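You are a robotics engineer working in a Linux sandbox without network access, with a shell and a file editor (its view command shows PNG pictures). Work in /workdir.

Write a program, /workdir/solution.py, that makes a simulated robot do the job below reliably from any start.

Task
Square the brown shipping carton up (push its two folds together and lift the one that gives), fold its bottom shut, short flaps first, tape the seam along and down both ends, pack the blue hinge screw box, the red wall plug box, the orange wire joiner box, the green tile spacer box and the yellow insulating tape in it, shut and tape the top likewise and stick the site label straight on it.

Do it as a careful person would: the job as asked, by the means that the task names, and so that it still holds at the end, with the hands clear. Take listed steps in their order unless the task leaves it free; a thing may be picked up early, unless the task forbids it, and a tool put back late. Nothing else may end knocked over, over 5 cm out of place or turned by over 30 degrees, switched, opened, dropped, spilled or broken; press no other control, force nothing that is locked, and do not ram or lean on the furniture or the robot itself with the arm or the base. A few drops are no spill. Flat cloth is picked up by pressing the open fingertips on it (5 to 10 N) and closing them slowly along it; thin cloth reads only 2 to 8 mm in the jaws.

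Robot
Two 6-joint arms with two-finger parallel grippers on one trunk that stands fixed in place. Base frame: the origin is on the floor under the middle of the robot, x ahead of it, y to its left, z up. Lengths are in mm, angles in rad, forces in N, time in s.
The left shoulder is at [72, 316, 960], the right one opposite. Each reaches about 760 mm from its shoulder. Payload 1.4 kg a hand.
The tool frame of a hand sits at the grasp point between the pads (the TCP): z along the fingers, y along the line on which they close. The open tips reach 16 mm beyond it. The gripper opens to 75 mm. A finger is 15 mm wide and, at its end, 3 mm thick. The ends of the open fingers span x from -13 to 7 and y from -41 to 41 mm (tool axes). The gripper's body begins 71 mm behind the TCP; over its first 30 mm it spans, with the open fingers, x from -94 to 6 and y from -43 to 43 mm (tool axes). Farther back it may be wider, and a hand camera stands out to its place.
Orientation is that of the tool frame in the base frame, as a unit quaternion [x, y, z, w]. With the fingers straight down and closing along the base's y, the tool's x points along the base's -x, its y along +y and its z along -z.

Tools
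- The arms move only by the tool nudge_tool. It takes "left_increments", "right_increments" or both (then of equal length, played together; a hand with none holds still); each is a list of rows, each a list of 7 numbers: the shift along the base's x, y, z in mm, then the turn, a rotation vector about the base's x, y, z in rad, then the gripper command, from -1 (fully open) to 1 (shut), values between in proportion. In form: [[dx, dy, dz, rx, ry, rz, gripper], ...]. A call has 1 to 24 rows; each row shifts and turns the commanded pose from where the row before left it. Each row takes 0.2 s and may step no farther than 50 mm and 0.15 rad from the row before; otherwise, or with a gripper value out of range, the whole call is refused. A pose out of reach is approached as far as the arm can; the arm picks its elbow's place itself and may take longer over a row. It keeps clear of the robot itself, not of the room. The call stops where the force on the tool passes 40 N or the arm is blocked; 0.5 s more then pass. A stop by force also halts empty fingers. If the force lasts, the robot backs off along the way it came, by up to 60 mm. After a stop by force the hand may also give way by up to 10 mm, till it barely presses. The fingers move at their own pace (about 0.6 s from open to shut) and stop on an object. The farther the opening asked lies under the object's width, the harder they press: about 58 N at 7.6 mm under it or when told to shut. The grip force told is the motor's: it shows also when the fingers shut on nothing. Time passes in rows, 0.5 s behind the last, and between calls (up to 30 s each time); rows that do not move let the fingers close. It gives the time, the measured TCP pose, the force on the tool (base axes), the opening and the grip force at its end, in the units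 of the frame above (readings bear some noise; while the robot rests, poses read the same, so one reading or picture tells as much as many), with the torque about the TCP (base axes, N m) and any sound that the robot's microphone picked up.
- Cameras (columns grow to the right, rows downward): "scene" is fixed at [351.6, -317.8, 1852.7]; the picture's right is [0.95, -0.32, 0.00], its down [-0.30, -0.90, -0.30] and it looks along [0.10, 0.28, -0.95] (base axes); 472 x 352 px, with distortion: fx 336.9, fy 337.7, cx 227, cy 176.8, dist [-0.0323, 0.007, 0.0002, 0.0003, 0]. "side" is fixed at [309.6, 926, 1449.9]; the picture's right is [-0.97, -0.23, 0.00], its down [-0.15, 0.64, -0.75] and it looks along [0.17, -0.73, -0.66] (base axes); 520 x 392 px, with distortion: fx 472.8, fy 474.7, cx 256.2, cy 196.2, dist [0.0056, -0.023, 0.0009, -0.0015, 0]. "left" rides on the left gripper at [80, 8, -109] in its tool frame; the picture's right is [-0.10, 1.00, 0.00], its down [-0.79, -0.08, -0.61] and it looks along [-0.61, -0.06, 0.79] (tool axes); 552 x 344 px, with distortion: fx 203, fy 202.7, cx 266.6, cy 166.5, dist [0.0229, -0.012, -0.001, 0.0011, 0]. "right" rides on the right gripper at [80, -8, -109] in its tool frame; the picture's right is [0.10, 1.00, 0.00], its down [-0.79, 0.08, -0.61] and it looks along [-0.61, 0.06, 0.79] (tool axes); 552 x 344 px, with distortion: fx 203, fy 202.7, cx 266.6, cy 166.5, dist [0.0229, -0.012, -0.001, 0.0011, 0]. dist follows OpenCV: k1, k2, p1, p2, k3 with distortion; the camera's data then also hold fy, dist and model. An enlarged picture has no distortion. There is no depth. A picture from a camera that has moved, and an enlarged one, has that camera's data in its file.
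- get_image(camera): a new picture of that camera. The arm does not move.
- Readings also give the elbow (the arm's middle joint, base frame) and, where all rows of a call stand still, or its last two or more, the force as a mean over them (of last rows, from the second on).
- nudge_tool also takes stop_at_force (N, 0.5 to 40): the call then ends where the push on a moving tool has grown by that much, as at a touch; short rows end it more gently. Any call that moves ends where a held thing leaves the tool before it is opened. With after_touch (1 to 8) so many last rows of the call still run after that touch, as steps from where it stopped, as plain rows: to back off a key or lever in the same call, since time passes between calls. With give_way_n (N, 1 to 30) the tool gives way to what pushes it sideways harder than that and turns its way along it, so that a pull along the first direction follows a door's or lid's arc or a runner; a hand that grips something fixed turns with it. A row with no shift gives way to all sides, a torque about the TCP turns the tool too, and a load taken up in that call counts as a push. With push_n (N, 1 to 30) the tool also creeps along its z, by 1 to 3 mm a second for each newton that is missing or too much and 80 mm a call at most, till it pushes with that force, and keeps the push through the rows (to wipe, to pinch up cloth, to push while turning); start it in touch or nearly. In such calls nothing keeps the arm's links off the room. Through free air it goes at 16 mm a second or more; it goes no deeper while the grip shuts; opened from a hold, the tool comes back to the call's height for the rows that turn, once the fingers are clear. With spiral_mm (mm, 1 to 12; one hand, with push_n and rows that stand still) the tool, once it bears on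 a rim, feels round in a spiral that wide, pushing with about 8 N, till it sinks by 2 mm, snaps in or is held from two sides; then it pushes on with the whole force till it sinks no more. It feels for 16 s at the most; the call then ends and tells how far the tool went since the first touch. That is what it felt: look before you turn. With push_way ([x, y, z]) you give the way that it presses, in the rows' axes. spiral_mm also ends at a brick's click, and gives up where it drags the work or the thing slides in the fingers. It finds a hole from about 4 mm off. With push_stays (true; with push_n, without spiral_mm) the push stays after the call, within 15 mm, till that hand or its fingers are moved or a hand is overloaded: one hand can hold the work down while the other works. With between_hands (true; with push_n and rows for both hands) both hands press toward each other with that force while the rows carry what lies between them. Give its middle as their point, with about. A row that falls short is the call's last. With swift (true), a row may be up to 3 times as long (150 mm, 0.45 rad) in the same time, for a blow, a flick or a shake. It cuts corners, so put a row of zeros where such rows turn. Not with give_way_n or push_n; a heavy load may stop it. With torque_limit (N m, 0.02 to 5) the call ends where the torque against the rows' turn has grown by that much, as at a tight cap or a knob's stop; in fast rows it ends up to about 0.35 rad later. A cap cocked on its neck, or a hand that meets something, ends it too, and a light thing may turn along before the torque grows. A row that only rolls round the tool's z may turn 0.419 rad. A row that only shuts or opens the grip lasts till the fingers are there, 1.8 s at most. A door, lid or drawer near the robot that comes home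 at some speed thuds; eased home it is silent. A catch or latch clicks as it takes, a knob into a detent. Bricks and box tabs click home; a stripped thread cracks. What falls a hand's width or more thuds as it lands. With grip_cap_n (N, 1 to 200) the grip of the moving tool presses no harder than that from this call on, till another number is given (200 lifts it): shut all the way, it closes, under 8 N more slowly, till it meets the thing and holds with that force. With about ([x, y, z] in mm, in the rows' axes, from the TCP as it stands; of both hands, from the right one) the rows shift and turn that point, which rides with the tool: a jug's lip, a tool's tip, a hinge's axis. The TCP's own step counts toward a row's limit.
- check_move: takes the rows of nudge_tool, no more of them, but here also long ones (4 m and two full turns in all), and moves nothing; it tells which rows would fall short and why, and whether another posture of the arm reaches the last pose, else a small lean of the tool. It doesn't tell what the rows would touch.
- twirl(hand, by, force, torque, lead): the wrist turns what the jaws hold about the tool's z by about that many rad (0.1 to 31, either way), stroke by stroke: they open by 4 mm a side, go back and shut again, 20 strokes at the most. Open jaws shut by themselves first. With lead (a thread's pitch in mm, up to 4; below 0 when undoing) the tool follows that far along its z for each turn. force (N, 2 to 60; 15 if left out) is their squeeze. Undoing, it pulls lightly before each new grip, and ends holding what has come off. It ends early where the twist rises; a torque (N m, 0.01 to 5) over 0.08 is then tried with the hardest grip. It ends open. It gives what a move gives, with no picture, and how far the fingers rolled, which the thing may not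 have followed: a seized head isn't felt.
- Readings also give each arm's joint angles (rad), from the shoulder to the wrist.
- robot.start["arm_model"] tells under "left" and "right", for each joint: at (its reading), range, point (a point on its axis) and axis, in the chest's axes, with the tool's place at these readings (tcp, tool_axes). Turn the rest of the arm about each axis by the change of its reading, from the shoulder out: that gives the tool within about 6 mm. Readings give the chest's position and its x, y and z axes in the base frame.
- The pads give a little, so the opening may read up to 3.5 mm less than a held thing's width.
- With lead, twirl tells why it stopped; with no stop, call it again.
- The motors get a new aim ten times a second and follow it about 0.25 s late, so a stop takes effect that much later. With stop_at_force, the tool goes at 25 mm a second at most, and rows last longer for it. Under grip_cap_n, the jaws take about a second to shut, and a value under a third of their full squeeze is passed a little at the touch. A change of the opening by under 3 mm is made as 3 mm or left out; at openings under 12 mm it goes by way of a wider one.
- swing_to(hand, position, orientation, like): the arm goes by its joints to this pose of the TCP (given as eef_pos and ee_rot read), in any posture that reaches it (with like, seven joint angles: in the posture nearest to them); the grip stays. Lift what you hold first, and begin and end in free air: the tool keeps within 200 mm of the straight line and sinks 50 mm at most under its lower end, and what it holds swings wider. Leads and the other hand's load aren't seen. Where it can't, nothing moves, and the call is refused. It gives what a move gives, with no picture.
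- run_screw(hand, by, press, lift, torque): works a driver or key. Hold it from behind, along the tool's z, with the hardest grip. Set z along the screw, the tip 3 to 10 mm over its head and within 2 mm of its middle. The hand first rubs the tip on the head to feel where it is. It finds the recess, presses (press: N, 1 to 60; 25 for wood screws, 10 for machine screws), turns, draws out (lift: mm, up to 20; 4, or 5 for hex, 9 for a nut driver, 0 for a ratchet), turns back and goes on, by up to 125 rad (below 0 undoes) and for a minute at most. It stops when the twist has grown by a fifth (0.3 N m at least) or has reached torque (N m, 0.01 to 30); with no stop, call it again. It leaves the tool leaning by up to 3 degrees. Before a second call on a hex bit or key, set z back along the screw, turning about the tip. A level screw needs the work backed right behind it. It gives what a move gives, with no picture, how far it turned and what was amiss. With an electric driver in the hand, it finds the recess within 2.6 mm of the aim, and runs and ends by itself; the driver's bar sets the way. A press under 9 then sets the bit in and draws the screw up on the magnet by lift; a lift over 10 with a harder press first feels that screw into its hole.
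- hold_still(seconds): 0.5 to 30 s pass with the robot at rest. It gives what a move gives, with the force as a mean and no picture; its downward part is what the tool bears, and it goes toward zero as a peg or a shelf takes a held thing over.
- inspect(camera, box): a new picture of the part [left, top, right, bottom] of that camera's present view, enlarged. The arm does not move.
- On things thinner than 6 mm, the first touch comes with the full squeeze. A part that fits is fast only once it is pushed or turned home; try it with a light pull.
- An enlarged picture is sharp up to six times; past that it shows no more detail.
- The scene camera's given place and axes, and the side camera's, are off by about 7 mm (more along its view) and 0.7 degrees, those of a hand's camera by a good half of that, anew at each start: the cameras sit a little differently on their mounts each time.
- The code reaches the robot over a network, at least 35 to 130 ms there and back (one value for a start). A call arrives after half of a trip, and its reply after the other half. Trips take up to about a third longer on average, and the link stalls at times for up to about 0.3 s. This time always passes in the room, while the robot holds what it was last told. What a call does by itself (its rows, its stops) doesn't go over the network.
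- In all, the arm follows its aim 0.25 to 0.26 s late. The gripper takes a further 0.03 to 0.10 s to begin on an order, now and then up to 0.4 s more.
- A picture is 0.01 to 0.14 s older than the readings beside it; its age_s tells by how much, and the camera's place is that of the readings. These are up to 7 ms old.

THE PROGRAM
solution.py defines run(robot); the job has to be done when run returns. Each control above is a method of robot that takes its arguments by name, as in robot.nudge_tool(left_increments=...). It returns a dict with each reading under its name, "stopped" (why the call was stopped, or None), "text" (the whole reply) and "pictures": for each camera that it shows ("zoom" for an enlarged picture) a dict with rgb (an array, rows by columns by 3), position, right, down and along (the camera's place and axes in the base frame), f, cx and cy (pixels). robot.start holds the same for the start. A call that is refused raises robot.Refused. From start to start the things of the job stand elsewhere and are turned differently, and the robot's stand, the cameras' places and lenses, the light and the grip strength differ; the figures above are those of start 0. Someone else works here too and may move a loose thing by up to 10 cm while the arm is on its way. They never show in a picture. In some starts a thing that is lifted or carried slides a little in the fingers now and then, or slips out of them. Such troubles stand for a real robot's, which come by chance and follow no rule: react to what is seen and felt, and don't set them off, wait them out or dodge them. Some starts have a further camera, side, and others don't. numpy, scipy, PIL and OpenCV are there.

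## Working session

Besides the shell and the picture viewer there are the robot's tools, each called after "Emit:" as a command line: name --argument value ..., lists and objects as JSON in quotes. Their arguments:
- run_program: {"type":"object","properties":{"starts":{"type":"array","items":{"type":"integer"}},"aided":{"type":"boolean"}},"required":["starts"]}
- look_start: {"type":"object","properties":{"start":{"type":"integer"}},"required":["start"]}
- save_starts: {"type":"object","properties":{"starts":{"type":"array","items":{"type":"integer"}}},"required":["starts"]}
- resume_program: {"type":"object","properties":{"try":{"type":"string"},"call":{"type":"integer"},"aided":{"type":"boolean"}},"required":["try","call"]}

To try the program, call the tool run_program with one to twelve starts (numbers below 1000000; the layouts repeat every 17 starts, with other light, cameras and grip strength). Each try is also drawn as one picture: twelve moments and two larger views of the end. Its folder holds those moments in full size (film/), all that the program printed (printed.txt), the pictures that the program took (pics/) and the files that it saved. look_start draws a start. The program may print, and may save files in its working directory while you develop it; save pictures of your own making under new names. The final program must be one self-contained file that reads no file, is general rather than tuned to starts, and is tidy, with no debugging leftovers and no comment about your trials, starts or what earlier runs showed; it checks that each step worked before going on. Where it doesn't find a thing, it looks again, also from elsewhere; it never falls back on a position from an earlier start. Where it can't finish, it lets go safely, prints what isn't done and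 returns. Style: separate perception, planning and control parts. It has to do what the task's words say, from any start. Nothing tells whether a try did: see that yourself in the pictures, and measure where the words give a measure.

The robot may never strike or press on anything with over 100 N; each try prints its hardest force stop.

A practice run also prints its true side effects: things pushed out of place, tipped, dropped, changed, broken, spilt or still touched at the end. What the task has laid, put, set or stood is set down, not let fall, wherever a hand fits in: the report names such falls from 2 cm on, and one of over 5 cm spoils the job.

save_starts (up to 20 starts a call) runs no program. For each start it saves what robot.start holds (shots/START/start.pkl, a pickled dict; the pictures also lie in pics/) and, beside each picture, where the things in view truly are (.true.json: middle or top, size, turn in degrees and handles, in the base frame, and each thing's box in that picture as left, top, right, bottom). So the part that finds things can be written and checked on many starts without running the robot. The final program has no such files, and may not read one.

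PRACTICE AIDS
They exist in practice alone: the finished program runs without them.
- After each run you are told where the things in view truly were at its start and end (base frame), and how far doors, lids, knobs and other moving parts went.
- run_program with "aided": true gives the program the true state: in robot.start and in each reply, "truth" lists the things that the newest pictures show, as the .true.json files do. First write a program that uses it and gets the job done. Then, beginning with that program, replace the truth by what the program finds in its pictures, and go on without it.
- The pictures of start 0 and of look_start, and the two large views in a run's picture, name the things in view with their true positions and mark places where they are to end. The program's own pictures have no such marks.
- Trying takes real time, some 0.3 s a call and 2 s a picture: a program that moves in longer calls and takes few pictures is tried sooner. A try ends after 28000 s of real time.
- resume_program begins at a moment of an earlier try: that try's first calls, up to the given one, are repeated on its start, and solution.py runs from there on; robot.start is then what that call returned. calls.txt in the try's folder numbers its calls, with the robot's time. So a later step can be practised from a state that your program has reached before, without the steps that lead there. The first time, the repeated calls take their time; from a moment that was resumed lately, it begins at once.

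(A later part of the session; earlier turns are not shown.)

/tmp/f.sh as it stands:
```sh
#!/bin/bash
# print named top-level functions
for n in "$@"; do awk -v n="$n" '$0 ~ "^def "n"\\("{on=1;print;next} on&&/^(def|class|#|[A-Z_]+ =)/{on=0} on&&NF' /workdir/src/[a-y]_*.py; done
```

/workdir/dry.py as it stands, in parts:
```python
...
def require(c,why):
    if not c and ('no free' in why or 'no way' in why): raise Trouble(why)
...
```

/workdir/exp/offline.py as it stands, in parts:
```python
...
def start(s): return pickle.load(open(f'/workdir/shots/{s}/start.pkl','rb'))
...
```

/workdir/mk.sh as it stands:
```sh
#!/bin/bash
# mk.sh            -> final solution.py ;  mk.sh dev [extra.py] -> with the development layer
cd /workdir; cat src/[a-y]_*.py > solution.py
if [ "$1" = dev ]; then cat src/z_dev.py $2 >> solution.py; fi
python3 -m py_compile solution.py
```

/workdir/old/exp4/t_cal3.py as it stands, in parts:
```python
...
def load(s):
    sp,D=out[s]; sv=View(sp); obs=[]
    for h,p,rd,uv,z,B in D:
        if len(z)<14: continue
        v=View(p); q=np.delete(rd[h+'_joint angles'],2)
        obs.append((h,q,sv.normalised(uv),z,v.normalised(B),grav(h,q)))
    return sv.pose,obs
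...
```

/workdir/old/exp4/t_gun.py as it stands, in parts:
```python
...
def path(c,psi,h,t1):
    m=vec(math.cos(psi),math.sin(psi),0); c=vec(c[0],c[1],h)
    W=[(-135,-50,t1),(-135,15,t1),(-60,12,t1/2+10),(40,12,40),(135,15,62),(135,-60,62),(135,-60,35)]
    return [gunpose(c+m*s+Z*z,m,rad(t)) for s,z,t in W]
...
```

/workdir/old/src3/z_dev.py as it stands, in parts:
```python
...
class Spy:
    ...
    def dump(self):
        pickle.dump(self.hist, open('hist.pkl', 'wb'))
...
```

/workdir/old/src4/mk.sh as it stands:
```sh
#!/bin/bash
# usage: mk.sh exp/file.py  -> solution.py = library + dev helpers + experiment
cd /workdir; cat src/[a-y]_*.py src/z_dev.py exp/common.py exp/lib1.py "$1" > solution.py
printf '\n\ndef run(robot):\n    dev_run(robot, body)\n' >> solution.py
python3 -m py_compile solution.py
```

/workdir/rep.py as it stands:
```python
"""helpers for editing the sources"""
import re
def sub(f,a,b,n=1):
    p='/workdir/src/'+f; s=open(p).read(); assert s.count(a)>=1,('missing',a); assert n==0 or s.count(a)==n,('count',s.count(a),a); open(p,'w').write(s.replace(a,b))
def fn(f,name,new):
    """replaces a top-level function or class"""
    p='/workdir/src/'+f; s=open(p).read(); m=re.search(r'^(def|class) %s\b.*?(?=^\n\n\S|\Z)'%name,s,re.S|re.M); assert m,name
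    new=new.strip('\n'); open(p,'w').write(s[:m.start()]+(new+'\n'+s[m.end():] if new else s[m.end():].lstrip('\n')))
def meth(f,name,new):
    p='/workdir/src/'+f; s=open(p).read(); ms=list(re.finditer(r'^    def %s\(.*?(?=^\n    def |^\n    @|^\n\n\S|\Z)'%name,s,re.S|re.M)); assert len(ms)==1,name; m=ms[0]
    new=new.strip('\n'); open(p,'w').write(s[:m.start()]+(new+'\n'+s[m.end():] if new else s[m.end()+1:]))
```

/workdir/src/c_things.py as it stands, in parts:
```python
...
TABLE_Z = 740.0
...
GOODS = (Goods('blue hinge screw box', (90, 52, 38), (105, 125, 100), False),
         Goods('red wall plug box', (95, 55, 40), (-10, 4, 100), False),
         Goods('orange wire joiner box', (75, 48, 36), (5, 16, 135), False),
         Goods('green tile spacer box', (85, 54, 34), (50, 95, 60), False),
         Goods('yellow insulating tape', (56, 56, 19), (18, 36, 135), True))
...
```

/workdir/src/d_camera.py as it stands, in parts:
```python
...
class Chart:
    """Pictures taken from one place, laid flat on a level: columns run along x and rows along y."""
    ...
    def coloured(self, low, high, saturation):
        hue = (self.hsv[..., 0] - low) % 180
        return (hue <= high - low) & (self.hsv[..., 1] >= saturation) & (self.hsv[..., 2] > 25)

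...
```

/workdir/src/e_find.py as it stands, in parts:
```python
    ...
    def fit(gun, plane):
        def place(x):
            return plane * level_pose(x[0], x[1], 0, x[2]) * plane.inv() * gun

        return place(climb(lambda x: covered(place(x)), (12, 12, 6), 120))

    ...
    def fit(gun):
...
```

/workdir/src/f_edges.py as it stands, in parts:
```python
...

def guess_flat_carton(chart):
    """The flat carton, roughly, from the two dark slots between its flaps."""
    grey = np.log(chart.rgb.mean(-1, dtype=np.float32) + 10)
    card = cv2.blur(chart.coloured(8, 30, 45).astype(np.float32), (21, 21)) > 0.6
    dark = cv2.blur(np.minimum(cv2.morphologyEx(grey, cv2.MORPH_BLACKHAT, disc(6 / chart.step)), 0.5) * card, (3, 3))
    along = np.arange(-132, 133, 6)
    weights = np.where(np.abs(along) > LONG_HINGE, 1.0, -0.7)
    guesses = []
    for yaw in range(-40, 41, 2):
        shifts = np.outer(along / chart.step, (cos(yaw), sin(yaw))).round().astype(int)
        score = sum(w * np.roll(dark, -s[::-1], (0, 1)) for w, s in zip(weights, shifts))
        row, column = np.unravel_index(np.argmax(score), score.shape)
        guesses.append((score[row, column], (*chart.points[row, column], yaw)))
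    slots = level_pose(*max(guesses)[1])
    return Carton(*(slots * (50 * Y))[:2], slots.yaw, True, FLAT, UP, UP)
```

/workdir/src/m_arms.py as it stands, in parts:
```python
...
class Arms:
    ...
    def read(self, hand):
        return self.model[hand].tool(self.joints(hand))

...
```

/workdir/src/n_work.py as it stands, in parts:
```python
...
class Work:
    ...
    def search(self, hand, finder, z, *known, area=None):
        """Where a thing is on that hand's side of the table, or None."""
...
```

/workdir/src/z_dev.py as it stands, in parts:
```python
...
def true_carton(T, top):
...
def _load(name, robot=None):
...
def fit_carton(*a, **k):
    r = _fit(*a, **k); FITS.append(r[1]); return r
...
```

```bash
cd /workdir && export OMP_NUM_THREADS=1 && sed -n 1,58p src/d_camera.py && sed -n 1,110p src/e_find.py; ls shots | wc -l; ls -d runs/* | wc -l; ls runs/*/p0007_survey_scene.pkl | wc -l
```

```text
# ======================================================================================
# PERCEPTION: pictures
# ======================================================================================
class View:
    """A picture with the pinhole camera that took it."""

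    def __init__(self, picture, pose=None):
        self.rgb = np.ascontiguousarray(picture['rgb'])
        axes = np.column_stack([picture['right'], picture['down'], picture['along']])
        self.pose = pose or Pose(picture['position'], Rotation.from_matrix(axes).as_matrix())
        self.K = np.array([[picture['f'], 0, picture['cx']], [0, picture.get('fy', picture['f']), picture['cy']], [0, 0, 1.]])
        self.dist = np.array(picture.get('dist', np.zeros(5)), float)
        self.size = np.array(self.rgb.shape[1::-1])

    def seen_from(self, pose):
        view = copy.copy(self)
        view.pose = pose
        return view

    def project(self, points):
        c = self.pose.inv() * points
        depth = np.maximum(c[..., 2], 1e-3)
        x, y = np.clip(c[..., 0] / depth, -9, 9), np.clip(c[..., 1] / depth, -9, 9)
        k1, k2, p1, p2 = self.dist[:4]
        r2 = np.minimum(x * x + y * y, 2.8)
        g = 1 + k1 * r2 + k2 * r2 * r2
        u = x * g + 2 * p1 * x * y + p2 * (r2 + 2 * x * x)
        v = y * g + p1 * (r2 + 2 * y * y) + 2 * p2 * x * y
        return np.stack([self.K[0, 0] * u + self.K[0, 2], self.K[1, 1] * v + self.K[1, 2]], -1)

    def normalised(self, pixels):
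        return cv2.undistortPoints(pixels.reshape(-1, 1, 2), self.K, self.dist).reshape(pixels.shape)

    def inside(self, pixels, margin=0):
        return np.all((pixels >= margin) & (pixels <= self.size - 1 - margin), -1)

    def sample(self, points):
        """Colours at a 2-D array of points in space, and which of the points the picture shows."""
        pixels = self.project(points).astype(np.float32)
        seen = self.inside(pixels, 1) & ((points - self.pose.p) @ self.pose.R[:, 2] > 20)
        return cv2.remap(self.rgb, pixels[..., 0], pixels[..., 1], cv2.INTER_LINEAR), seen

    def window(self, points):
        """The box of pixels, shaped like the picture, that holds the points."""
        pixels = self.project(points)
        low, high = pixels.min(0), pixels.max(0)
        half = np.clip(((high - low) / self.size).max(), 1 / 6, 1) * self.size / 2
        middle = np.clip((low + high) / 2, half, self.size - half)
        return [int(round(v)) for v in (*(middle - half), *(middle + half))]


def disc(radius):
    return cv2.getStructuringElement(cv2.MORPH_ELLIPSE, (2 * round(radius) + 1,) * 2)


DIRECTIONS = ring((0, 0, 0), 1)[:, :2]


# ======================================================================================
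# PERCEPTION: things on the table, by their coloured outlines
# ======================================================================================
Sighting = collections.namedtuple('Sighting', 'pose misfit')
NOT_SEEN = Sighting(None, math.inf)
WELL_SEEN = 3.0  # misfit in mm up to which a sighting is trusted


def best_of(fits):
    return min((Sighting(*f) for f in fits), key=lambda s: s.misfit, default=NOT_SEEN)


def long_way(patch):
    _, (a, b), angle = cv2.minAreaRect(patch)
    return angle if a > b else angle + 90


def find_goods(chart, goods, others=()):
    """A thing however it rests on the table, or on one of the others. A box on its side is given as if it lay flat, and is handled so."""
    (length, width, height), (low, high, saturation) = goods.size, goods.colour
    shape = np.vstack([ring((0, 0, s * height / 2), length / 2) for s in (-1, 1)]) if goods.round else corners(goods.size)
    patches = [p for glare in (1, 0.75) for p in chart.patches(chart.coloured(low, high, glare * saturation), 0.3 * length * width)[:5]]

    def resting(axes, under=0):
        points, turns = shape @ axes.T, vec(0) if goods.round and axes[2, 2] > 0.9 else vec(0, -35, 35, 90)
        plane, most = Pose((TABLE_Z + under + points[:, 2].max()) * Z), (4.5 + under / 14) * length * width
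        return best_of(chart.fit([(points, p)], plane, long_way(p) + turns) for p in patches if cv2.contourArea(p) < most)

    def lying(under):
        flat = resting(np.eye(3), under)
        if goods.round or flat.misfit < 1 or not flat.pose:
            return flat
        side = resting(ON_SIDE, under)
        return best_of([flat, (side.pose.moved((height - width) / 2 * Z), 1.3 * side.misfit)])

    found = lying(0)
    if found.misfit < 1 or not found.pose:
        return found
    end, piled = resting(ON_END), [lying(under) for under in (18, 32) if others]
    return best_of([found, (end.pose * Pose(R=ON_END), 1.3 * end.misfit)] +
                   [(pose, 1.15 * misfit) for pose, misfit in piled if min(norm((other.p - pose.p)[:2]) for other in others) < 65])


def outside_carton(carton, pose, eye):
    """Whether a thing that seems to be on the table can be there; one in the carton seems to be under it or behind it."""
    return not carton.covers(pose.p) and in_sight(eye, pose * corners((40, 40, 15)), carton.boxes(), None).any()


def shows_goods(view, carton, goods):
    """Whether a thing's colour shows inside the open carton; card in deep shade, which looks orange, does not count."""
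    chart = Chart([view], carton.pose.p[:2] - 130, carton.pose.p[:2] + 130, TABLE_Z + 45)
    lit, face = chart.hsv[..., 2] > 0.42 * np.percentile(chart.hsv[..., 2], 95), goods.size[0] * goods.size[1]
    patches = chart.patches(chart.coloured(*goods.colour) & lit, 0.15 * face)
    return any(carton.covers(np.append(patch.mean(0), 0)) and cv2.contourArea(patch) < 3 * face for patch in patches)


def find_gun_by_hub(chart):
    """The gun that lies on its plate, by its red handle and its red hub, which may glare."""
    low, high, saturation = GUN_RED
    fits = []
    for share in (1, 0.7, 0.4):
        for handle, hub in itertools.permutations(chart.patches(chart.coloured(low, high, share * saturation), 1500, close=1.5)[:6], 2):
            way = np.subtract(cv2.minAreaRect(hub)[0], cv2.minAreaRect(handle)[0])
            if 0.7 < norm(way) / norm(HUB[:2]) < 1.6:
                pairs = [(corners(HANDLE_TOP), handle), (ring(HUB, HUB_RADIUS), hub)]
                fits.append(chart.fit(pairs, Pose(GUN_Z * Z), [deg(math.atan2(way[1], way[0])) - 11]))
    return best_of(fits)


def gun_colours(chart):
    """How well each spot agrees with the gun's red and with its tape's brown; what is grey may be a finger in the way."""
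    warmth = np.log((chart.rgb[..., 0] + 5.0) / (chart.rgb[..., 2] + 5.0))
    warmth = cv2.GaussianBlur(warmth - np.median(np.append(warmth[chart.coloured(8, 35, 30)], 0.25)), (0, 0), 0.8)
    other = np.where(warmth < -0.1, -0.25, -0.7) * chart.rgb.any(2)
    red = np.where(chart.coloured(*GUN_RED[:2], 60), 1.0, other)
    brown = np.where(chart.coloured(8, 24, 30), np.clip(5 * (warmth - 0.3), -0.7, 1), other)
    return [cv2.GaussianBlur(agreement, (0, 0), 1.5 / chart.step) for agreement in (red, brown)]


def gun_overlay(chart, colours, gun):
    """How much of its own colours the gun would cover on the chart, and how much it could."""
    eye = gun.inv() * chart.eye
    parts = sorted(GUN_PARTS, key=lambda part: np.sign(eye[2]) * 9 * part[1][:, 2].mean() - norm(part[1].mean(0) - eye))
    return np.dot(chart.overlay([(colour, gun * points) for colour, points in parts], colours), (1, 0.6))


def climb(score, steps, trials):
    """The numbers, near zero, that score best; `steps` are the first steps to try."""
    simplex = np.vstack([np.zeros(len(steps)), np.diag(steps)])
    options = {'initial_simplex': simplex, 'xatol': 0.3, 'fatol': math.inf, 'maxfev': trials}
    return minimize(lambda x: -score(x), simplex[0], method='Nelder-Mead', options=options).x


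def match_gun(chart, colours, starts):
    """Slides and turns the gun from the best starts till it covers the most of its colours. A start is a pose and the frame to move it in."""
    def covered(gun):
        return gun_overlay(chart, colours, gun)[0]

    def fit(gun, plane):
        def place(x):
            return plane * level_pose(x[0], x[1], 0, x[2]) * plane.inv() * gun

        return place(climb(lambda x: covered(place(x)), (12, 12, 6), 120))

    guns = [fit(*start) for start in sorted(starts, key=lambda start: -covered(start[0]))[:8]]
    for gun in sorted(guns, key=covered, reverse=True):
        share = covered(gun) / max(1, gun_overlay(chart, colours, gun)[1])
        if share > 0.4:
57
350
225
```

```bash
cd /workdir && export OMP_NUM_THREADS=1 && grep -n "colour\|Goods(" src/c_things.py && cat > /tmp/t2.py <<'E'
exec(open('exp/offline.py').read())
from multiprocessing import Pool
def one(d):
    fs=sorted(glob.glob(d+'/p00[01]*_survey_scene.pkl'))[:7]
    if len(fs)<7: return None
    P=[_load(f) for f in fs]
    V=[p['view'] for p in P]
    ch=Chart(V,(170,-450),(750,400),TABLE_Z+13)
    T=P[0]['truth']
    return d,ch.rgb,ch.hsv,V,T
dirs=sorted(set(os.path.dirname(f) for f in glob.glob('runs/*/p0007_survey_scene.pkl')))
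seen={}
for d in dirs:
    m=re.search(r'start(\d+)',d); seen[int(m.group(1))]=d
print(len(seen))
pickle.dump(seen,open('/tmp/seen.pkl','wb'))
r=one(seen[251]); print(type(r[4]), r[4]['carton'] if isinstance(r[4],dict) else r[4][0])
E
python3 /tmp/t2.py; sed -n '/^def true_carton/,/^class Spy/p' src/z_dev.py
```

```text
71:Goods = collections.namedtuple('Goods', 'name size colour round')  # a colour is (hue from, hue to, least saturation)
72:GOODS = (Goods('blue hinge screw box', (90, 52, 38), (105, 125, 100), False),
73:         Goods('red wall plug box', (95, 55, 40), (-10, 4, 100), False),
74:         Goods('orange wire joiner box', (75, 48, 36), (5, 16, 135), False),
75:         Goods('green tile spacer box', (85, 54, 34), (50, 95, 60), False),
76:         Goods('yellow insulating tape', (56, 56, 19), (18, 36, 135), True))
169
<class 'dict'> {'name': 'brown shipping carton', 'centre': [370.0, 0.0, 742.0], 'size': [240.0, 101.0, 4.0], 'yaw': -90.0, 'tilt': 0, 'foot_top_z': [740.0, 743.0], 'n': 7}
def true_carton(T, top):
    f = T.get('carton')
    if not f: return None
    walls = sorted((t for k, t in T.items() if k.endswith(' wall')), key=lambda t: -t['n'])
    now = 2 if not walls else walls[0]['now'] if 'back' not in walls[0]['name'] else 180 - walls[0]['now']
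    shear, yaw, lying = (90 - now if top else now - 90), wrap(f['yaw'] + 90, 180), f['tilt'] < 45 or f['tilt'] > 135
    if lying: d = vec(0, -2 * INNER_W * sin(shear) if top else 0, 0)
    else: d = vec(INNER_W * cos(shear) + CARD / 2, INNER_W * sin(shear), 0) * (-1 if top else 1)
    p = f['centre'] + rot(Z, yaw) @ d
    names = ('back', 'front', 'left', 'right') if top else ('front', 'back', 'left', 'right')
    upper = tuple(T.get('carton %s %s flap' % (n, 'top' if top else 'bottom'), {}).get('now', 0) for n in names)
    return Carton(p[0], p[1], yaw, lying, FLAT if shear < -85 else shear, upper, FOLDED if top else UP)

class Spy:
```

```bash
cd /workdir && export OMP_NUM_THREADS=1 && cat > /tmp/t2.py <<'E'
exec(open('exp/offline.py').read())
from multiprocessing import Pool
seen=pickle.load(open('/tmp/seen.pkl','rb'))
def one(s):
    d=seen[s]
    fs=sorted(glob.glob(d+'/p00[01]*_survey_scene.pkl'))[:7]
    if len(fs)<7: return None
    P=[_load(f) for f in fs]
    V=[p['view'] for p in P]
    ch=Chart(V,(170,-450),(750,400),TABLE_Z+13)
    T={}
    for p in P: T.update(p['truth'])
    c=true_carton(T,False)
    m=(abs(ch.points[...,0]-c.x)<100)&(abs(ch.points[...,1]-c.y)<150)
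    card=np.percentile(ch.hsv[m],[10,50,90],axis=0)
    g=guess_flat_carton(ch); f,sc=fit_carton(V,g,spread=10)
    G={}
    for gd in GOODS:
        t=T.get(gd.name)
        if not t: continue
        p=np.array(t['centre'])+(0,0,gd.size[2]/2)
        c2=Chart(V,p[:2]-50,p[:2]+50,p[2]); 
        h=c2.hsv.reshape(-1,3); lo,hi,sa=gd.colour
        hue=(h[:,0]-lo+6)%180-6+lo
        k=(hue>=lo-6)&(hue<=hi+6)&(h[:,1]>0.85*sa)
        G[gd.name[:3]]=(np.percentile(hue[k],[15,50,85]),np.percentile(h[k,1],50)) if k.any() else None
    return s,card,(c.x,c.y,c.yaw),(f.x-c.x,f.y-c.y,f.yaw-c.yaw),sc,G
with Pool(2) as pool: R=[r for r in pool.map(one,sorted(seen)) if r]
pickle.dump(R,open('/tmp/R.pkl','wb'))
print(len(R))
R.sort(key=lambda r:r[1][1,1])
for r in R[:10]: print(r[0],r[1][:,0],r[1][:,1],r[1][1,2],np.array(r[3]),round(r[4],2))
R.sort(key=lambda r:-r[1][1,0])
for r in R[:4]+R[-3:]: print(r[0],r[1][:,0],r[1][:,1],r[1][1,2],np.array(r[3]),round(r[4],2))
print('scores',np.round(sorted(r[4] for r in R)[:12],2).tolist())
A=np.array([r[2] for r in R]); print(A.min(0),A.max(0))
for k in ('blu','red','ora','gre','yel'):
    H=np.array([list(r[5][k][0])+[r[5][k][1]] for r in R if r[5].get(k)]); print(k,H.min(0),H.max(0))
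E
time python3 /tmp/t2.py
```

```text
multiprocessing.pool.RemoteTraceback: 
"""
Traceback (most recent call last):
  File "/tmp/t2.py", line 14, in one
    m=(abs(ch.points[...,0]-c.x)<100)&(abs(ch.points[...,1]-c.y)<150)
                            ^^^
AttributeError: 'NoneType' object has no attribute 'x'
"""

The above exception was the direct cause of the following exception:

Traceback (most recent call last):
  File "/tmp/t2.py", line 28, in <module>
    with Pool(2) as pool: R=[r for r in pool.map(one,sorted(seen)) if r]
                                        ~~~~~~~~^^^^^^^^^^^^^^^^^^
AttributeError: 'NoneType' object has no attribute 'x'

real	1m43.594s
user	3m9.620s
sys	0m5.478s
```

```bash
cd /workdir && export OMP_NUM_THREADS=1 && python3 - <<'E'
s=open('/tmp/t2.py').read()
s=s.replace("    for p in P: T.update(p['truth'])\n    c=true_carton(T,False)\n","    for p in P: T.update(p['truth'] or {})\n    c=true_carton(T,False)\n    if c is None: return None\n")
open('/tmp/t2.py','w').write(s)
E
time python3 /tmp/t2.py
```

```text
167
251 [25. 26. 28.] [43. 48. 52.] 95.0 [ 71.8 427.4   0.7] 0.65
14 [24. 26. 27.] [50. 56. 59.] 98.0 [-12.3   7.9  -0.1] 1.19
107 [18. 20. 23.] [44. 56. 61.] 101.0 [2.4 7.9 0. ] 1.18
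13 [22. 23. 35.] [23. 59. 62.] 103.0 [ 6.1 -2.6 -0.4] 1.1
45 [21. 22. 23.] [52. 60. 63.] 96.0 [-3.3  7.9  0.7] 1.17
87 [21. 22. 23.] [55. 60. 63.] 99.0 [ 6.7 17.7  0. ] 1.14
25 [21. 23. 33.] [24. 61. 64.] 99.0 [ 5.8 -5.4  0.7] 1.14
50 [19. 21. 26.] [22. 61. 65.] 103.0 [ 2.4 -4.3  0. ] 1.2
79 [23. 23. 25.] [51. 61. 64.] 99.0 [-0.7  8.6 -0.4] 1.2
245 [22. 23. 24.] [54. 61. 63.] 107.0 [-1.2  6.4 -0.3] 1.05
251 [25. 26. 28.] [43. 48. 52.] 95.0 [ 71.8 427.4   0.7] 0.65
14 [24. 26. 27.] [50. 56. 59.] 98.0 [-12.3   7.9  -0.1] 1.19
13 [22. 23. 35.] [23. 59. 62.] 103.0 [ 6.1 -2.6 -0.4] 1.1
25 [21. 23. 33.] [24. 61. 64.] 99.0 [ 5.8 -5.4  0.7] 1.14
239 [15. 16. 16.] [108. 114. 117.] 116.0 [15.8  5.3 -0.2] 1.28
2 [15. 15. 16.] [ 60.  97. 100.] 100.0 [ 5.2 -7.5 -0.7] 1.13
66 [14. 15. 15.] [120. 125. 127.] 108.0 [ 4.6  9.3 -0. ] 1.31
scores [0.65, 1.04, 1.05, 1.05, 1.07, 1.08, 1.09, 1.09, 1.1, 1.1, 1.1, 1.1]
[370. -25. -17.] [520. 121.  17.]
blu [108. 109. 110. 145.] [111. 111. 113. 188.]
red [ -6.  -5.  -4. 149.] [  0.   0.  10. 180.]
ora [  9.  10.  10. 161.] [ 11.  12.  12. 203.]
gre [55. 61. 65. 99.] [ 78.  79. 100. 132.]
yel [ 15.  20.  22. 154.] [ 27.  28.  29. 212.]
real	2m3.706s
user	3m45.400s
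sys	0m5.601s
```

```bash
cd /workdir && export OMP_NUM_THREADS=1 && grep -n "find_flat_carton\|guess_flat_carton" src/*.py && python3 - <<'E'
from rep import *
sub('f_edges.py','''def guess_flat_carton(chart):
    """The flat carton, roughly, from the two dark slots between its flaps."""''','''def guess_flat_carton(chart, saturation):
    """The flat carton, roughly, from the two dark slots between its flaps, on card of at least that saturation."""''')
sub('f_edges.py','chart.coloured(8, 30, 45).astype','chart.coloured(8, 40, saturation).astype')
E
/tmp/f.sh find_flat_carton; sed -n '/^def run(/,$p' src/q_run.py; sed -n '/^def do_job/,/^def run(/p' src/q_run.py | head -120
```

```text
src/f_edges.py:121:def guess_flat_carton(chart):
src/p_steps.py:9:def find_flat_carton(views):
src/p_steps.py:10:    carton, score = fit_carton(views, guess_flat_carton(Chart(views, (170, -450), (750, 400), TABLE_Z + 13)), spread=10)
src/p_steps.py:22:    marks, pictures, mounts, shots = Marks(survey, find_flat_carton(survey)), {}, {}, {}
src/p_steps.py:36:    room.carton, w.carton_seen_at = find_flat_carton(survey), arms.moves
def find_flat_carton(views):
    carton, score = fit_carton(views, guess_flat_carton(Chart(views, (170, -450), (750, 400), TABLE_Z + 13)), spread=10)
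    require(score > 0.6, 'the flat carton is not to be found')
    return carton
def run(robot):
    w = Work(robot)
    for index, step in enumerate(STEPS):
        try:
            w.carry_out(step)
        except Exception as trouble:
            print('Gave up at %s: %s.' % (step.name, trouble))
            print('Not done: %s.' % '; '.join(dict.fromkeys(step.name for step in STEPS[index:])))
            break
    let_go(w)
```

```bash
cd /workdir && cat src/q_run.py
```

```text
# ======================================================================================
# CONTROL: the job
# ======================================================================================
def for_one(name, act, done, which, tries=4):
    return Step(name, lambda w: act(w, which), lambda w: done(w, which), tries)


def closing(end):
    """The steps that fold and tape one end of the carton."""
    return [PLACING, for_one("folding the %s's left flap" % end, fold_short_flap, short_flap_folded, 'left'),
            PLACING, for_one("folding the %s's right flap" % end, fold_short_flap, short_flap_folded, 'right'),
            PLACING, Step("folding the %s's long flaps" % end, fold_long_flaps, long_flaps_folded),
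            Step('taping the %s' % end, tape_shut, taped, tries=7)]


STEPS = [Step('finding the things', look_round, things_found),
         SLIDING,
         Step('squaring the carton up', square_up, squared, tries=8),
         Step('standing it bottom up', stand_up, standing),
         *closing('bottom'),
         Step('laying it down', swing_over, swung_over),
         Step('standing it upright', stand_up, standing),
         PLACING,
         *(for_one('packing the ' + goods.name, pack, packed, goods, tries=9) for goods in GOODS),
         *closing('top'),
         Step('sticking the label on', stick_label, labelled),
         TIDYING_GUN]


def let_go(w):
    """Sets down what the hands still hold and takes them out of the work."""
    def set_goods_down():
        if w.arms.load['left']:
            set_down(w, w.arms.load['left'].goods, clearing(w.room, w.arms.load['left'].goods))

    def set_gun_down():
        if w.arms.load['right']:
            put_gun_back(w)

    for act in (w.recover, set_goods_down, set_gun_down, w.stand_back):
        try:
            act()
        except Exception as trouble:
            print('While letting go: %s.' % trouble)


def run(robot):
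    w = Work(robot)
    for index, step in enumerate(STEPS):
        try:
            w.carry_out(step)
        except Exception as trouble:
            print('Gave up at %s: %s.' % (step.name, trouble))
            print('Not done: %s.' % '; '.join(dict.fromkeys(step.name for step in STEPS[index:])))
            break
    let_go(w)
```

```bash
cd /workdir && export OMP_NUM_THREADS=1 && sed -n 1,14p src/p_steps.py && python3 - <<'E'
from rep import *
sub('p_steps.py','''def find_flat_carton(views):
    carton, score = fit_carton(views, guess_flat_carton(Chart(views, (170, -450), (750, 400), TABLE_Z + 13)), spread=10)
    require(score > 0.6, 'the flat carton is not to be found')
    return carton


''','')
s=open('src/f_edges.py').read()
s+='''

def find_flat_carton(views):
    """The flat carton; in cold light its card looks nearly grey, so ever paler card is allowed till it fits clearly."""
    chart, fits = Chart(views, (170, -450), (750, 400), TABLE_Z + 13), []
    for saturation in (40, 25, 0):
        fits.append(fit_carton(views, guess_flat_carton(chart, saturation), spread=10))
        if fits[-1][1] > 1:
            break
    carton, score = max(fits, key=lambda fit: fit[1])
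    require(score > 0.85, 'the flat carton is not to be found')
    return carton
'''
open('src/f_edges.py','w').write(s)
E
grep -n "^def require" src/*.py
cat > /tmp/t3.py <<'E'
exec(open('exp/offline.py').read())
from multiprocessing import Pool
seen=pickle.load(open('/tmp/seen.pkl','rb'))
def one(s):
    d=seen[s]
    fs=sorted(glob.glob(d+'/p00[01]*_survey_scene.pkl'))[:7]
    if len(fs)<7: return None
    P=[_load(f) for f in fs]
    V=[p['view'] for p in P]
    T={}
    for p in P: T.update(p['truth'] or {})
    c=true_carton(T,False)
    if c is None: return None
    ch=Chart(V,(170,-450),(750,400),TABLE_Z+13)
    out=[]
    for sat in (40,25,0):
        g=guess_flat_carton(ch,sat); out.append(math.hypot(g.x-c.x,g.y-c.y))
    f=find_flat_carton(V)
    return s,out,(f.x-c.x,f.y-c.y,f.yaw-c.yaw)
with Pool(2) as pool: R=[r for r in pool.map(one,sorted(seen)) if r]
A=np.array([r[1] for r in R]); print(len(R),(A>40).sum(0)); B=np.abs([r[2] for r in R]); print(B.max(0))
print([r for r in R if r[0]==251])
E
time python3 /tmp/t3.py
```

```text
# ======================================================================================
# CONTROL: finding the things
# ======================================================================================
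UNKNOWN_ROOM = [Box(Pose((500, 0, 780)), (700, 1400, 90)), Box(Pose((810, 0, 900)), (400, 1400, 400))]


def find_flat_carton(views):
    carton, score = fit_carton(views, guess_flat_carton(Chart(views, (170, -450), (750, 400), TABLE_Z + 13)), spread=10)
    require(score > 0.6, 'the flat carton is not to be found')
    return carton


src/a_geom.py:29:def require(condition, complaint):
src/z_dev.py:141:def require(c, why):
167 [0 0 0]
[33.6 27.6  1.9]
[(251, [22.25561726845607, 22.25561726845607, 22.25561726845607], (np.float64(10.408270870645595), np.float64(17.073056874763413), np.float64(0.524847690956143)))]
real	4m5.934s
user	7m33.321s
sys	0m8.270s
```

```bash
cd /workdir && ./mk.sh && python3 lint.py; wc solution.py; grep -n "LAST_STEP\|INJECT\|truth\|pickle\|open(" solution.py | head; python3 -c "
import importlib.util
s=importlib.util.spec_from_file_location('s','/workdir/solution.py'); m=importlib.util.module_from_spec(s); s.loader.exec_module(m); print(len(m.STEPS))"; cp solution.py bak/solution_117.py; rm -rf bak/src_117; cp -r src bak/src_117
```

```text
unused top: ['run']
dups []
unused attrs []
lines 2871 longest 144 over 140: 12 over 130: 73
[(517, '"""Pictures taken from one place, laid flat on a level: columns run along x and '), (1585, '"""The frame in which to tape a half of the seam that the gun has run over so ma'), (1598, '"""The skew that leaves the right arm the most reach and room, also by the robot'), (2487, '"""The left hand presses the flaps shut while the gun runs along the seam to the'), (2506, '"""The left hand anchors the carton, a full one more lightly, while the gun runs'), (2542, '"""Takes the gun, runs it over each half of the seam that lacks tape, and puts i'), (2858, "print('While letting go: %s.' % trouble)"), (2861, 'def run(robot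):'), (2867, "print('Gave up at %s: %s.' % (step.name, trouble))"), (2868, "print('Not done: %s.' % '; '.join(dict.fromkeys(step.name for step in STEPS[inde")]
  2870  18873 146532 solution.py
28
```

Emit:
run_program --starts '[161,162,163,164,165,166,167,168,169,170,171,172]'

```text
start 161: the program ran to its end; ended at 1101 s after 859 calls; force stops 0; side effects: none; picture: runs/117_start161/film.png
truly, at the start (base frame, mm): brown shipping carton middle [470.0, 0.0, 742.0], turned -90.0 degrees; blue hinge screw box middle [334.0, 324.0, 759.0], turned 128.0 degrees; brown shipping carton inside top [425.0, 0.0, 828.0], turned -90.0 degrees; red wall plug box middle [338.0, 191.0, 760.0], turned 36.0 degrees; orange wire joiner box middle [647.0, 234.0, 758.0], turned 154.0 degrees; green tile spacer box middle [455.0, 246.0, 757.0], turned -9.0 degrees; yellow insulating tape middle [480.0, 332.0, 749.0], turned 23.0 degrees; site label middle [390.0, -515.0, 815.0], turned -90.0 degrees; brown shipping carton back bottom flap middle [376.0, -170.0, 752.0], turned to 0.0 degrees (shut 90.0, open 0.0); brown shipping carton front bottom flap middle [376.0, 0.0, 742.0], turned to 0.0 degrees (shut 90.0, open 0.0); brown shipping carton left bottom flap middle [380.0, 35.0, 749.0], turned to 0.0 degrees (shut 90.0, open 0.0); brown shipping carton right bottom flap middle [380.0, -205.0, 745.0], turned to -0.0 degrees (shut 90.0, open 0.0); brown shipping carton back wall middle [470.0, -170.0, 752.0], turned to 178.0 degrees (shut 90.0, open 0.0); brown shipping carton left wall middle [470.0, 35.0, 749.0], turned to 2.0 degrees (shut 90.0, open 0.0); brown shipping carton right wall middle [470.0, -205.0, 745.0], turned to 2.0 degrees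 (shut 90.0, open 0.0); brown shipping carton back top flap middle [564.0, -170.0, 752.0], turned to 0.0 degrees (shut 90.0, open 0.0)
truly, at the end (base frame, mm): brown shipping carton middle [520.0, -13.0, 792.0], turned -90.0 degrees; blue hinge screw box middle [480.0, -81.0, 766.0], turned 89.0 degrees; brown shipping carton inside top [434.0, -14.0, 748.0], turned -90.0 degrees; red wall plug box middle [406.0, -83.0, 767.0], turned -90.0 degrees; orange wire joiner box middle [484.0, 10.0, 764.0], turned 94.0 degrees; green tile spacer box middle [405.0, 17.0, 764.0], turned -91.0 degrees; yellow insulating tape middle [444.0, -73.0, 796.0], turned 25.0 degrees; site label middle [395.0, -13.0, 845.0], turned 0.0 degrees; label feeder middle [416.0, -515.0, 777.0], turned -90.0 degrees; red tape gun middle [493.0, -380.0, 769.0], turned 2.0 degrees
truly, parts that move: brown shipping carton back bottom flap turns from 90 (shut) to 0 (open) degrees: 0 at the start, -13.6 to 90.3 on the way, 90 at the end; brown shipping carton front bottom flap turns from 90 (shut) to 0 (open) degrees: 0 at the start, -0.5 to 90.3 on the way, 90 at the end; brown shipping carton left bottom flap turns from 90 (shut) to 0 (open) degrees: 0 at the start, 0 to 121 on the way, 89.7 at the end; brown shipping carton right bottom flap turns from 90 (shut) to 0 (open) degrees: -0 at the start, -0 to 120.8 on the way, 89.7 at the end; brown shipping carton back wall turns from 90 (shut) to 0 (open) degrees: 178 at the start, 45 to 178 on the way, 91.2 at the end; brown shipping carton left wall turns from 90 (shut) to 0 (open) degrees: 2 at the start, 2 to 89.1 on the way, 88.8 at the end; brown shipping carton right wall turns from 90 (shut) to 0 (open) degrees: 2 at the start,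 2 to 135 on the way, 88.8 at the end; brown shipping carton back top flap turns from 90 (shut) to 0 (open) degrees: 0 at the start, -1 to 90.3 on the way, 90.2 at the end

start 162: the program ran to its end; ended at 1155 s after 873 calls; force stops 0; side effects: none; picture: runs/117_start162/film.png
truly, at the start (base frame, mm): brown shipping carton middle [437.0, 26.0, 742.0], turned -83.0 degrees; blue hinge screw box middle [430.0, 354.0, 759.0], turned 91.0 degrees; brown shipping carton inside top [393.0, 20.0, 828.0], turned -83.0 degrees; red wall plug box middle [337.0, 292.0, 760.0], turned -115.0 degrees; orange wire joiner box middle [633.0, 298.0, 758.0], turned 80.0 degrees; green tile spacer box middle [538.0, 265.0, 757.0], turned 119.0 degrees; yellow insulating tape middle [641.0, 445.0, 749.0], turned 59.0 degrees; site label middle [450.0, -507.0, 815.0], turned -78.0 degrees; label feeder middle [476.0, -502.0, 777.0], turned -78.0 degrees; brown shipping carton right bottom flap middle [374.0, -189.0, 745.0], turned to -0.0 degrees (shut 90.0, open 0.0); brown shipping carton back bottom flap middle [366.0, -155.0, 752.0], turned to 0.0 degrees (shut 90.0, open 0.0); red tape gun middle [535.0, -323.0, 769.0], turned -9.0 degrees; brown shipping carton back wall middle [459.0, -143.0, 752.0], turned to 178.0 degrees (shut 90.0, open 0.0); brown shipping carton back top flap middle [552.0, -131.0, 752.0], turned to 0.0 degrees (shut 90.0, open 0.0)
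truly, at the end (base frame, mm): brown shipping carton middle [523.0, -9.0, 792.0], turned -89.0 degrees; blue hinge screw box middle [481.0, -77.0, 766.0], turned 89.0 degrees; brown shipping carton inside top [437.0, -10.0, 748.0], turned -89.0 degrees; red wall plug box middle [407.0, -80.0, 767.0], turned 93.0 degrees; orange wire joiner box middle [478.0, 17.0, 764.0], turned 89.0 degrees; green tile spacer box middle [402.0, 18.0, 764.0], turned 91.0 degrees; yellow insulating tape middle [443.0, -76.0, 796.0], turned 13.0 degrees; site label middle [399.0, -12.0, 845.0], turned 1.0 degrees; label feeder middle [476.0, -502.0, 777.0], turned -78.0 degrees
truly, parts that move: brown shipping carton right bottom flap turns from 90 (shut) to 0 (open) degrees: -0 at the start, -0 to 122.1 on the way, 89.7 at the end; brown shipping carton back bottom flap turns from 90 (shut) to 0 (open) degrees: 0 at the start, -13.4 to 90.3 on the way, 90 at the end; brown shipping carton back wall turns from 90 (shut) to 0 (open) degrees: 178 at the start, 45 to 178 on the way, 91.3 at the end; brown shipping carton back top flap turns from 90 (shut) to 0 (open) degrees: 0 at the start, -1.9 to 90.3 on the way, 90.1 at the end; brown shipping carton left wall turns from 90 (shut) to 0 (open) degrees: 2 at the start, 2 to 89.8 on the way, 88.7 at the end; brown shipping carton left top flap turns from 90 (shut) to 0 (open) degrees: 0 at the start, 0 to 119.2 on the way, 89.8 at the end; brown shipping carton left bottom flap turns from 90 (shut) to 0 (open) degrees: 0 at the start, 0 to 122.3 on the way, 89.7 at the end; brown shipping carton front top flap turns from 90 (shut) to 0 (open) degrees: 0 at the start, -9.8 to 90.3 on the way, 90.1 at the end

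start 163: the program ran to its end; ended at 1126 s after 842 calls; force stops 0; side effects: none; picture: runs/117_start163/film.png
truly, at the start (base frame, mm): blue hinge screw box middle [531.0, 406.0, 759.0], turned 177.0 degrees; brown shipping carton inside top [391.0, -11.0, 828.0], turned -99.0 degrees; red wall plug box middle [316.0, 202.0, 760.0], turned -4.0 degrees; orange wire joiner box middle [426.0, 370.0, 758.0], turned 85.0 degrees; green tile spacer box middle [559.0, 228.0, 757.0], turned 108.0 degrees; yellow insulating tape middle [271.0, 311.0, 749.0], turned -108.0 degrees; site label middle [373.0, -533.0, 815.0], turned -115.0 degrees; red tape gun middle [390.0, -395.0, 769.0], turned 0.0 degrees; label feeder middle [397.0, -545.0, 777.0], turned -115.0 degrees; brown shipping carton left bottom flap middle [352.0, 30.0, 749.0], turned to 0.0 degrees (shut 90.0, open 0.0); brown shipping carton right bottom flap middle [314.0, -207.0, 745.0], turned to -0.0 degrees (shut 90.0, open 0.0); brown shipping carton right wall middle [403.0, -221.0, 745.0], turned to 2.0 degrees (shut 90.0, open 0.0); brown shipping carton front bottom flap middle [343.0, -4.0, 742.0], turned to 0.0 degrees (shut 90.0, open 0.0); brown shipping carton back bottom flap middle [316.0, -171.0, 752.0], turned to 0.0 degrees (shut 90.0, open 0.0); brown shipping carton left wall middle [441.0, 16.0, 749.0], turned to 2.0 degrees (shut 90.0, open 0.0); brown shipping carton back wall middle [409.0, -186.0, 752.0], turned to 178.0 degrees (shut 90.0, open 0.0)
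truly, at the end (base frame, mm): brown shipping carton middle [521.0, -13.0, 792.0], turned -91.0 degrees; blue hinge screw box middle [480.0, -83.0, 766.0], turned 88.0 degrees; brown shipping carton inside top [435.0, -11.0, 748.0], turned -91.0 degrees; red wall plug box middle [405.0, -77.0, 767.0], turned -88.0 degrees; orange wire joiner box middle [485.0, 9.0, 764.0], turned 80.0 degrees; green tile spacer box middle [407.0, 15.0, 764.0], turned -90.0 degrees; yellow insulating tape middle [443.0, -72.0, 796.0], turned -128.0 degrees; site label middle [396.0, -17.0, 845.0], turned -1.0 degrees; label feeder middle [397.0, -545.0, 777.0], turned -115.0 degrees; red tape gun middle [396.0, -402.0, 769.0], turned 1.0 degrees
truly, parts that move: brown shipping carton left bottom flap turns from 90 (shut) to 0 (open) degrees: 0 at the start, 0 to 121.3 on the way, 89.7 at the end; brown shipping carton right bottom flap turns from 90 (shut) to 0 (open) degrees: -0 at the start, -0 to 121.3 on the way, 89.7 at the end; brown shipping carton right wall turns from 90 (shut) to 0 (open) degrees: 2 at the start, 2 to 135 on the way, 87.8 at the end; brown shipping carton front bottom flap turns from 90 (shut) to 0 (open) degrees: 0 at the start, -0.7 to 90.3 on the way, 90 at the end; brown shipping carton back bottom flap turns from 90 (shut) to 0 (open) degrees: 0 at the start, -13.7 to 90.3 on the way, 90 at the end; brown shipping carton left wall turns from 90 (shut) to 0 (open) degrees: 2 at the start, 2 to 89.1 on the way, 87.8 at the end; brown shipping carton back wall turns from 90 (shut) to 0 (open) degrees: 178 at the start, 45 to 178 on the way, 92.3 at the end; brown shipping carton back top flap turns from 90 (shut) to 0 (open) degrees: 0 at the start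, -1.4 to 90.3 on the way, 90.2 at the end

start 164: the program ran to its end; ended at 1185 s after 863 calls; force stops 0; side effects: none; picture: runs/117_start164/film.png
truly, at the start (base frame, mm): brown shipping carton middle [420.0, 0.0, 742.0], turned -90.0 degrees; blue hinge screw box middle [291.0, 390.0, 759.0], turned -43.0 degrees; brown shipping carton inside top [375.0, 0.0, 828.0], turned -90.0 degrees; red wall plug box middle [340.0, 195.0, 760.0], turned -2.0 degrees; orange wire joiner box middle [301.0, 267.0, 758.0], turned -178.0 degrees; green tile spacer box middle [478.0, 179.0, 757.0], turned -174.0 degrees; yellow insulating tape middle [590.0, 227.0, 749.0], turned 121.0 degrees; site label middle [340.0, -515.0, 815.0], turned -90.0 degrees; brown shipping carton left bottom flap middle [330.0, 35.0, 749.0], turned to 0.0 degrees (shut 90.0, open 0.0); brown shipping carton back bottom flap middle [326.0, -170.0, 752.0], turned to 0.0 degrees (shut 90.0, open 0.0); brown shipping carton left wall middle [420.0, 35.0, 749.0], turned to 2.0 degrees (shut 90.0, open 0.0); brown shipping carton front bottom flap middle [326.0, 0.0, 742.0], turned to 0.0 degrees (shut 90.0, open 0.0); brown shipping carton back wall middle [420.0, -170.0, 752.0], turned to 178.0 degrees (shut 90.0, open 0.0); brown shipping carton left top flap middle [510.0, 35.0, 749.0], turned to 0.0 degrees (shut 90.0, open 0.0); brown shipping carton front top flap middle [514.0, 0.0, 742.0], turned to 0.0 degrees (shut 90.0, open 0.0); brown shipping carton back top flap middle [514.0, -170.0, 752.0], turned to 0.0 degrees (shut 90.0, open 0.0)
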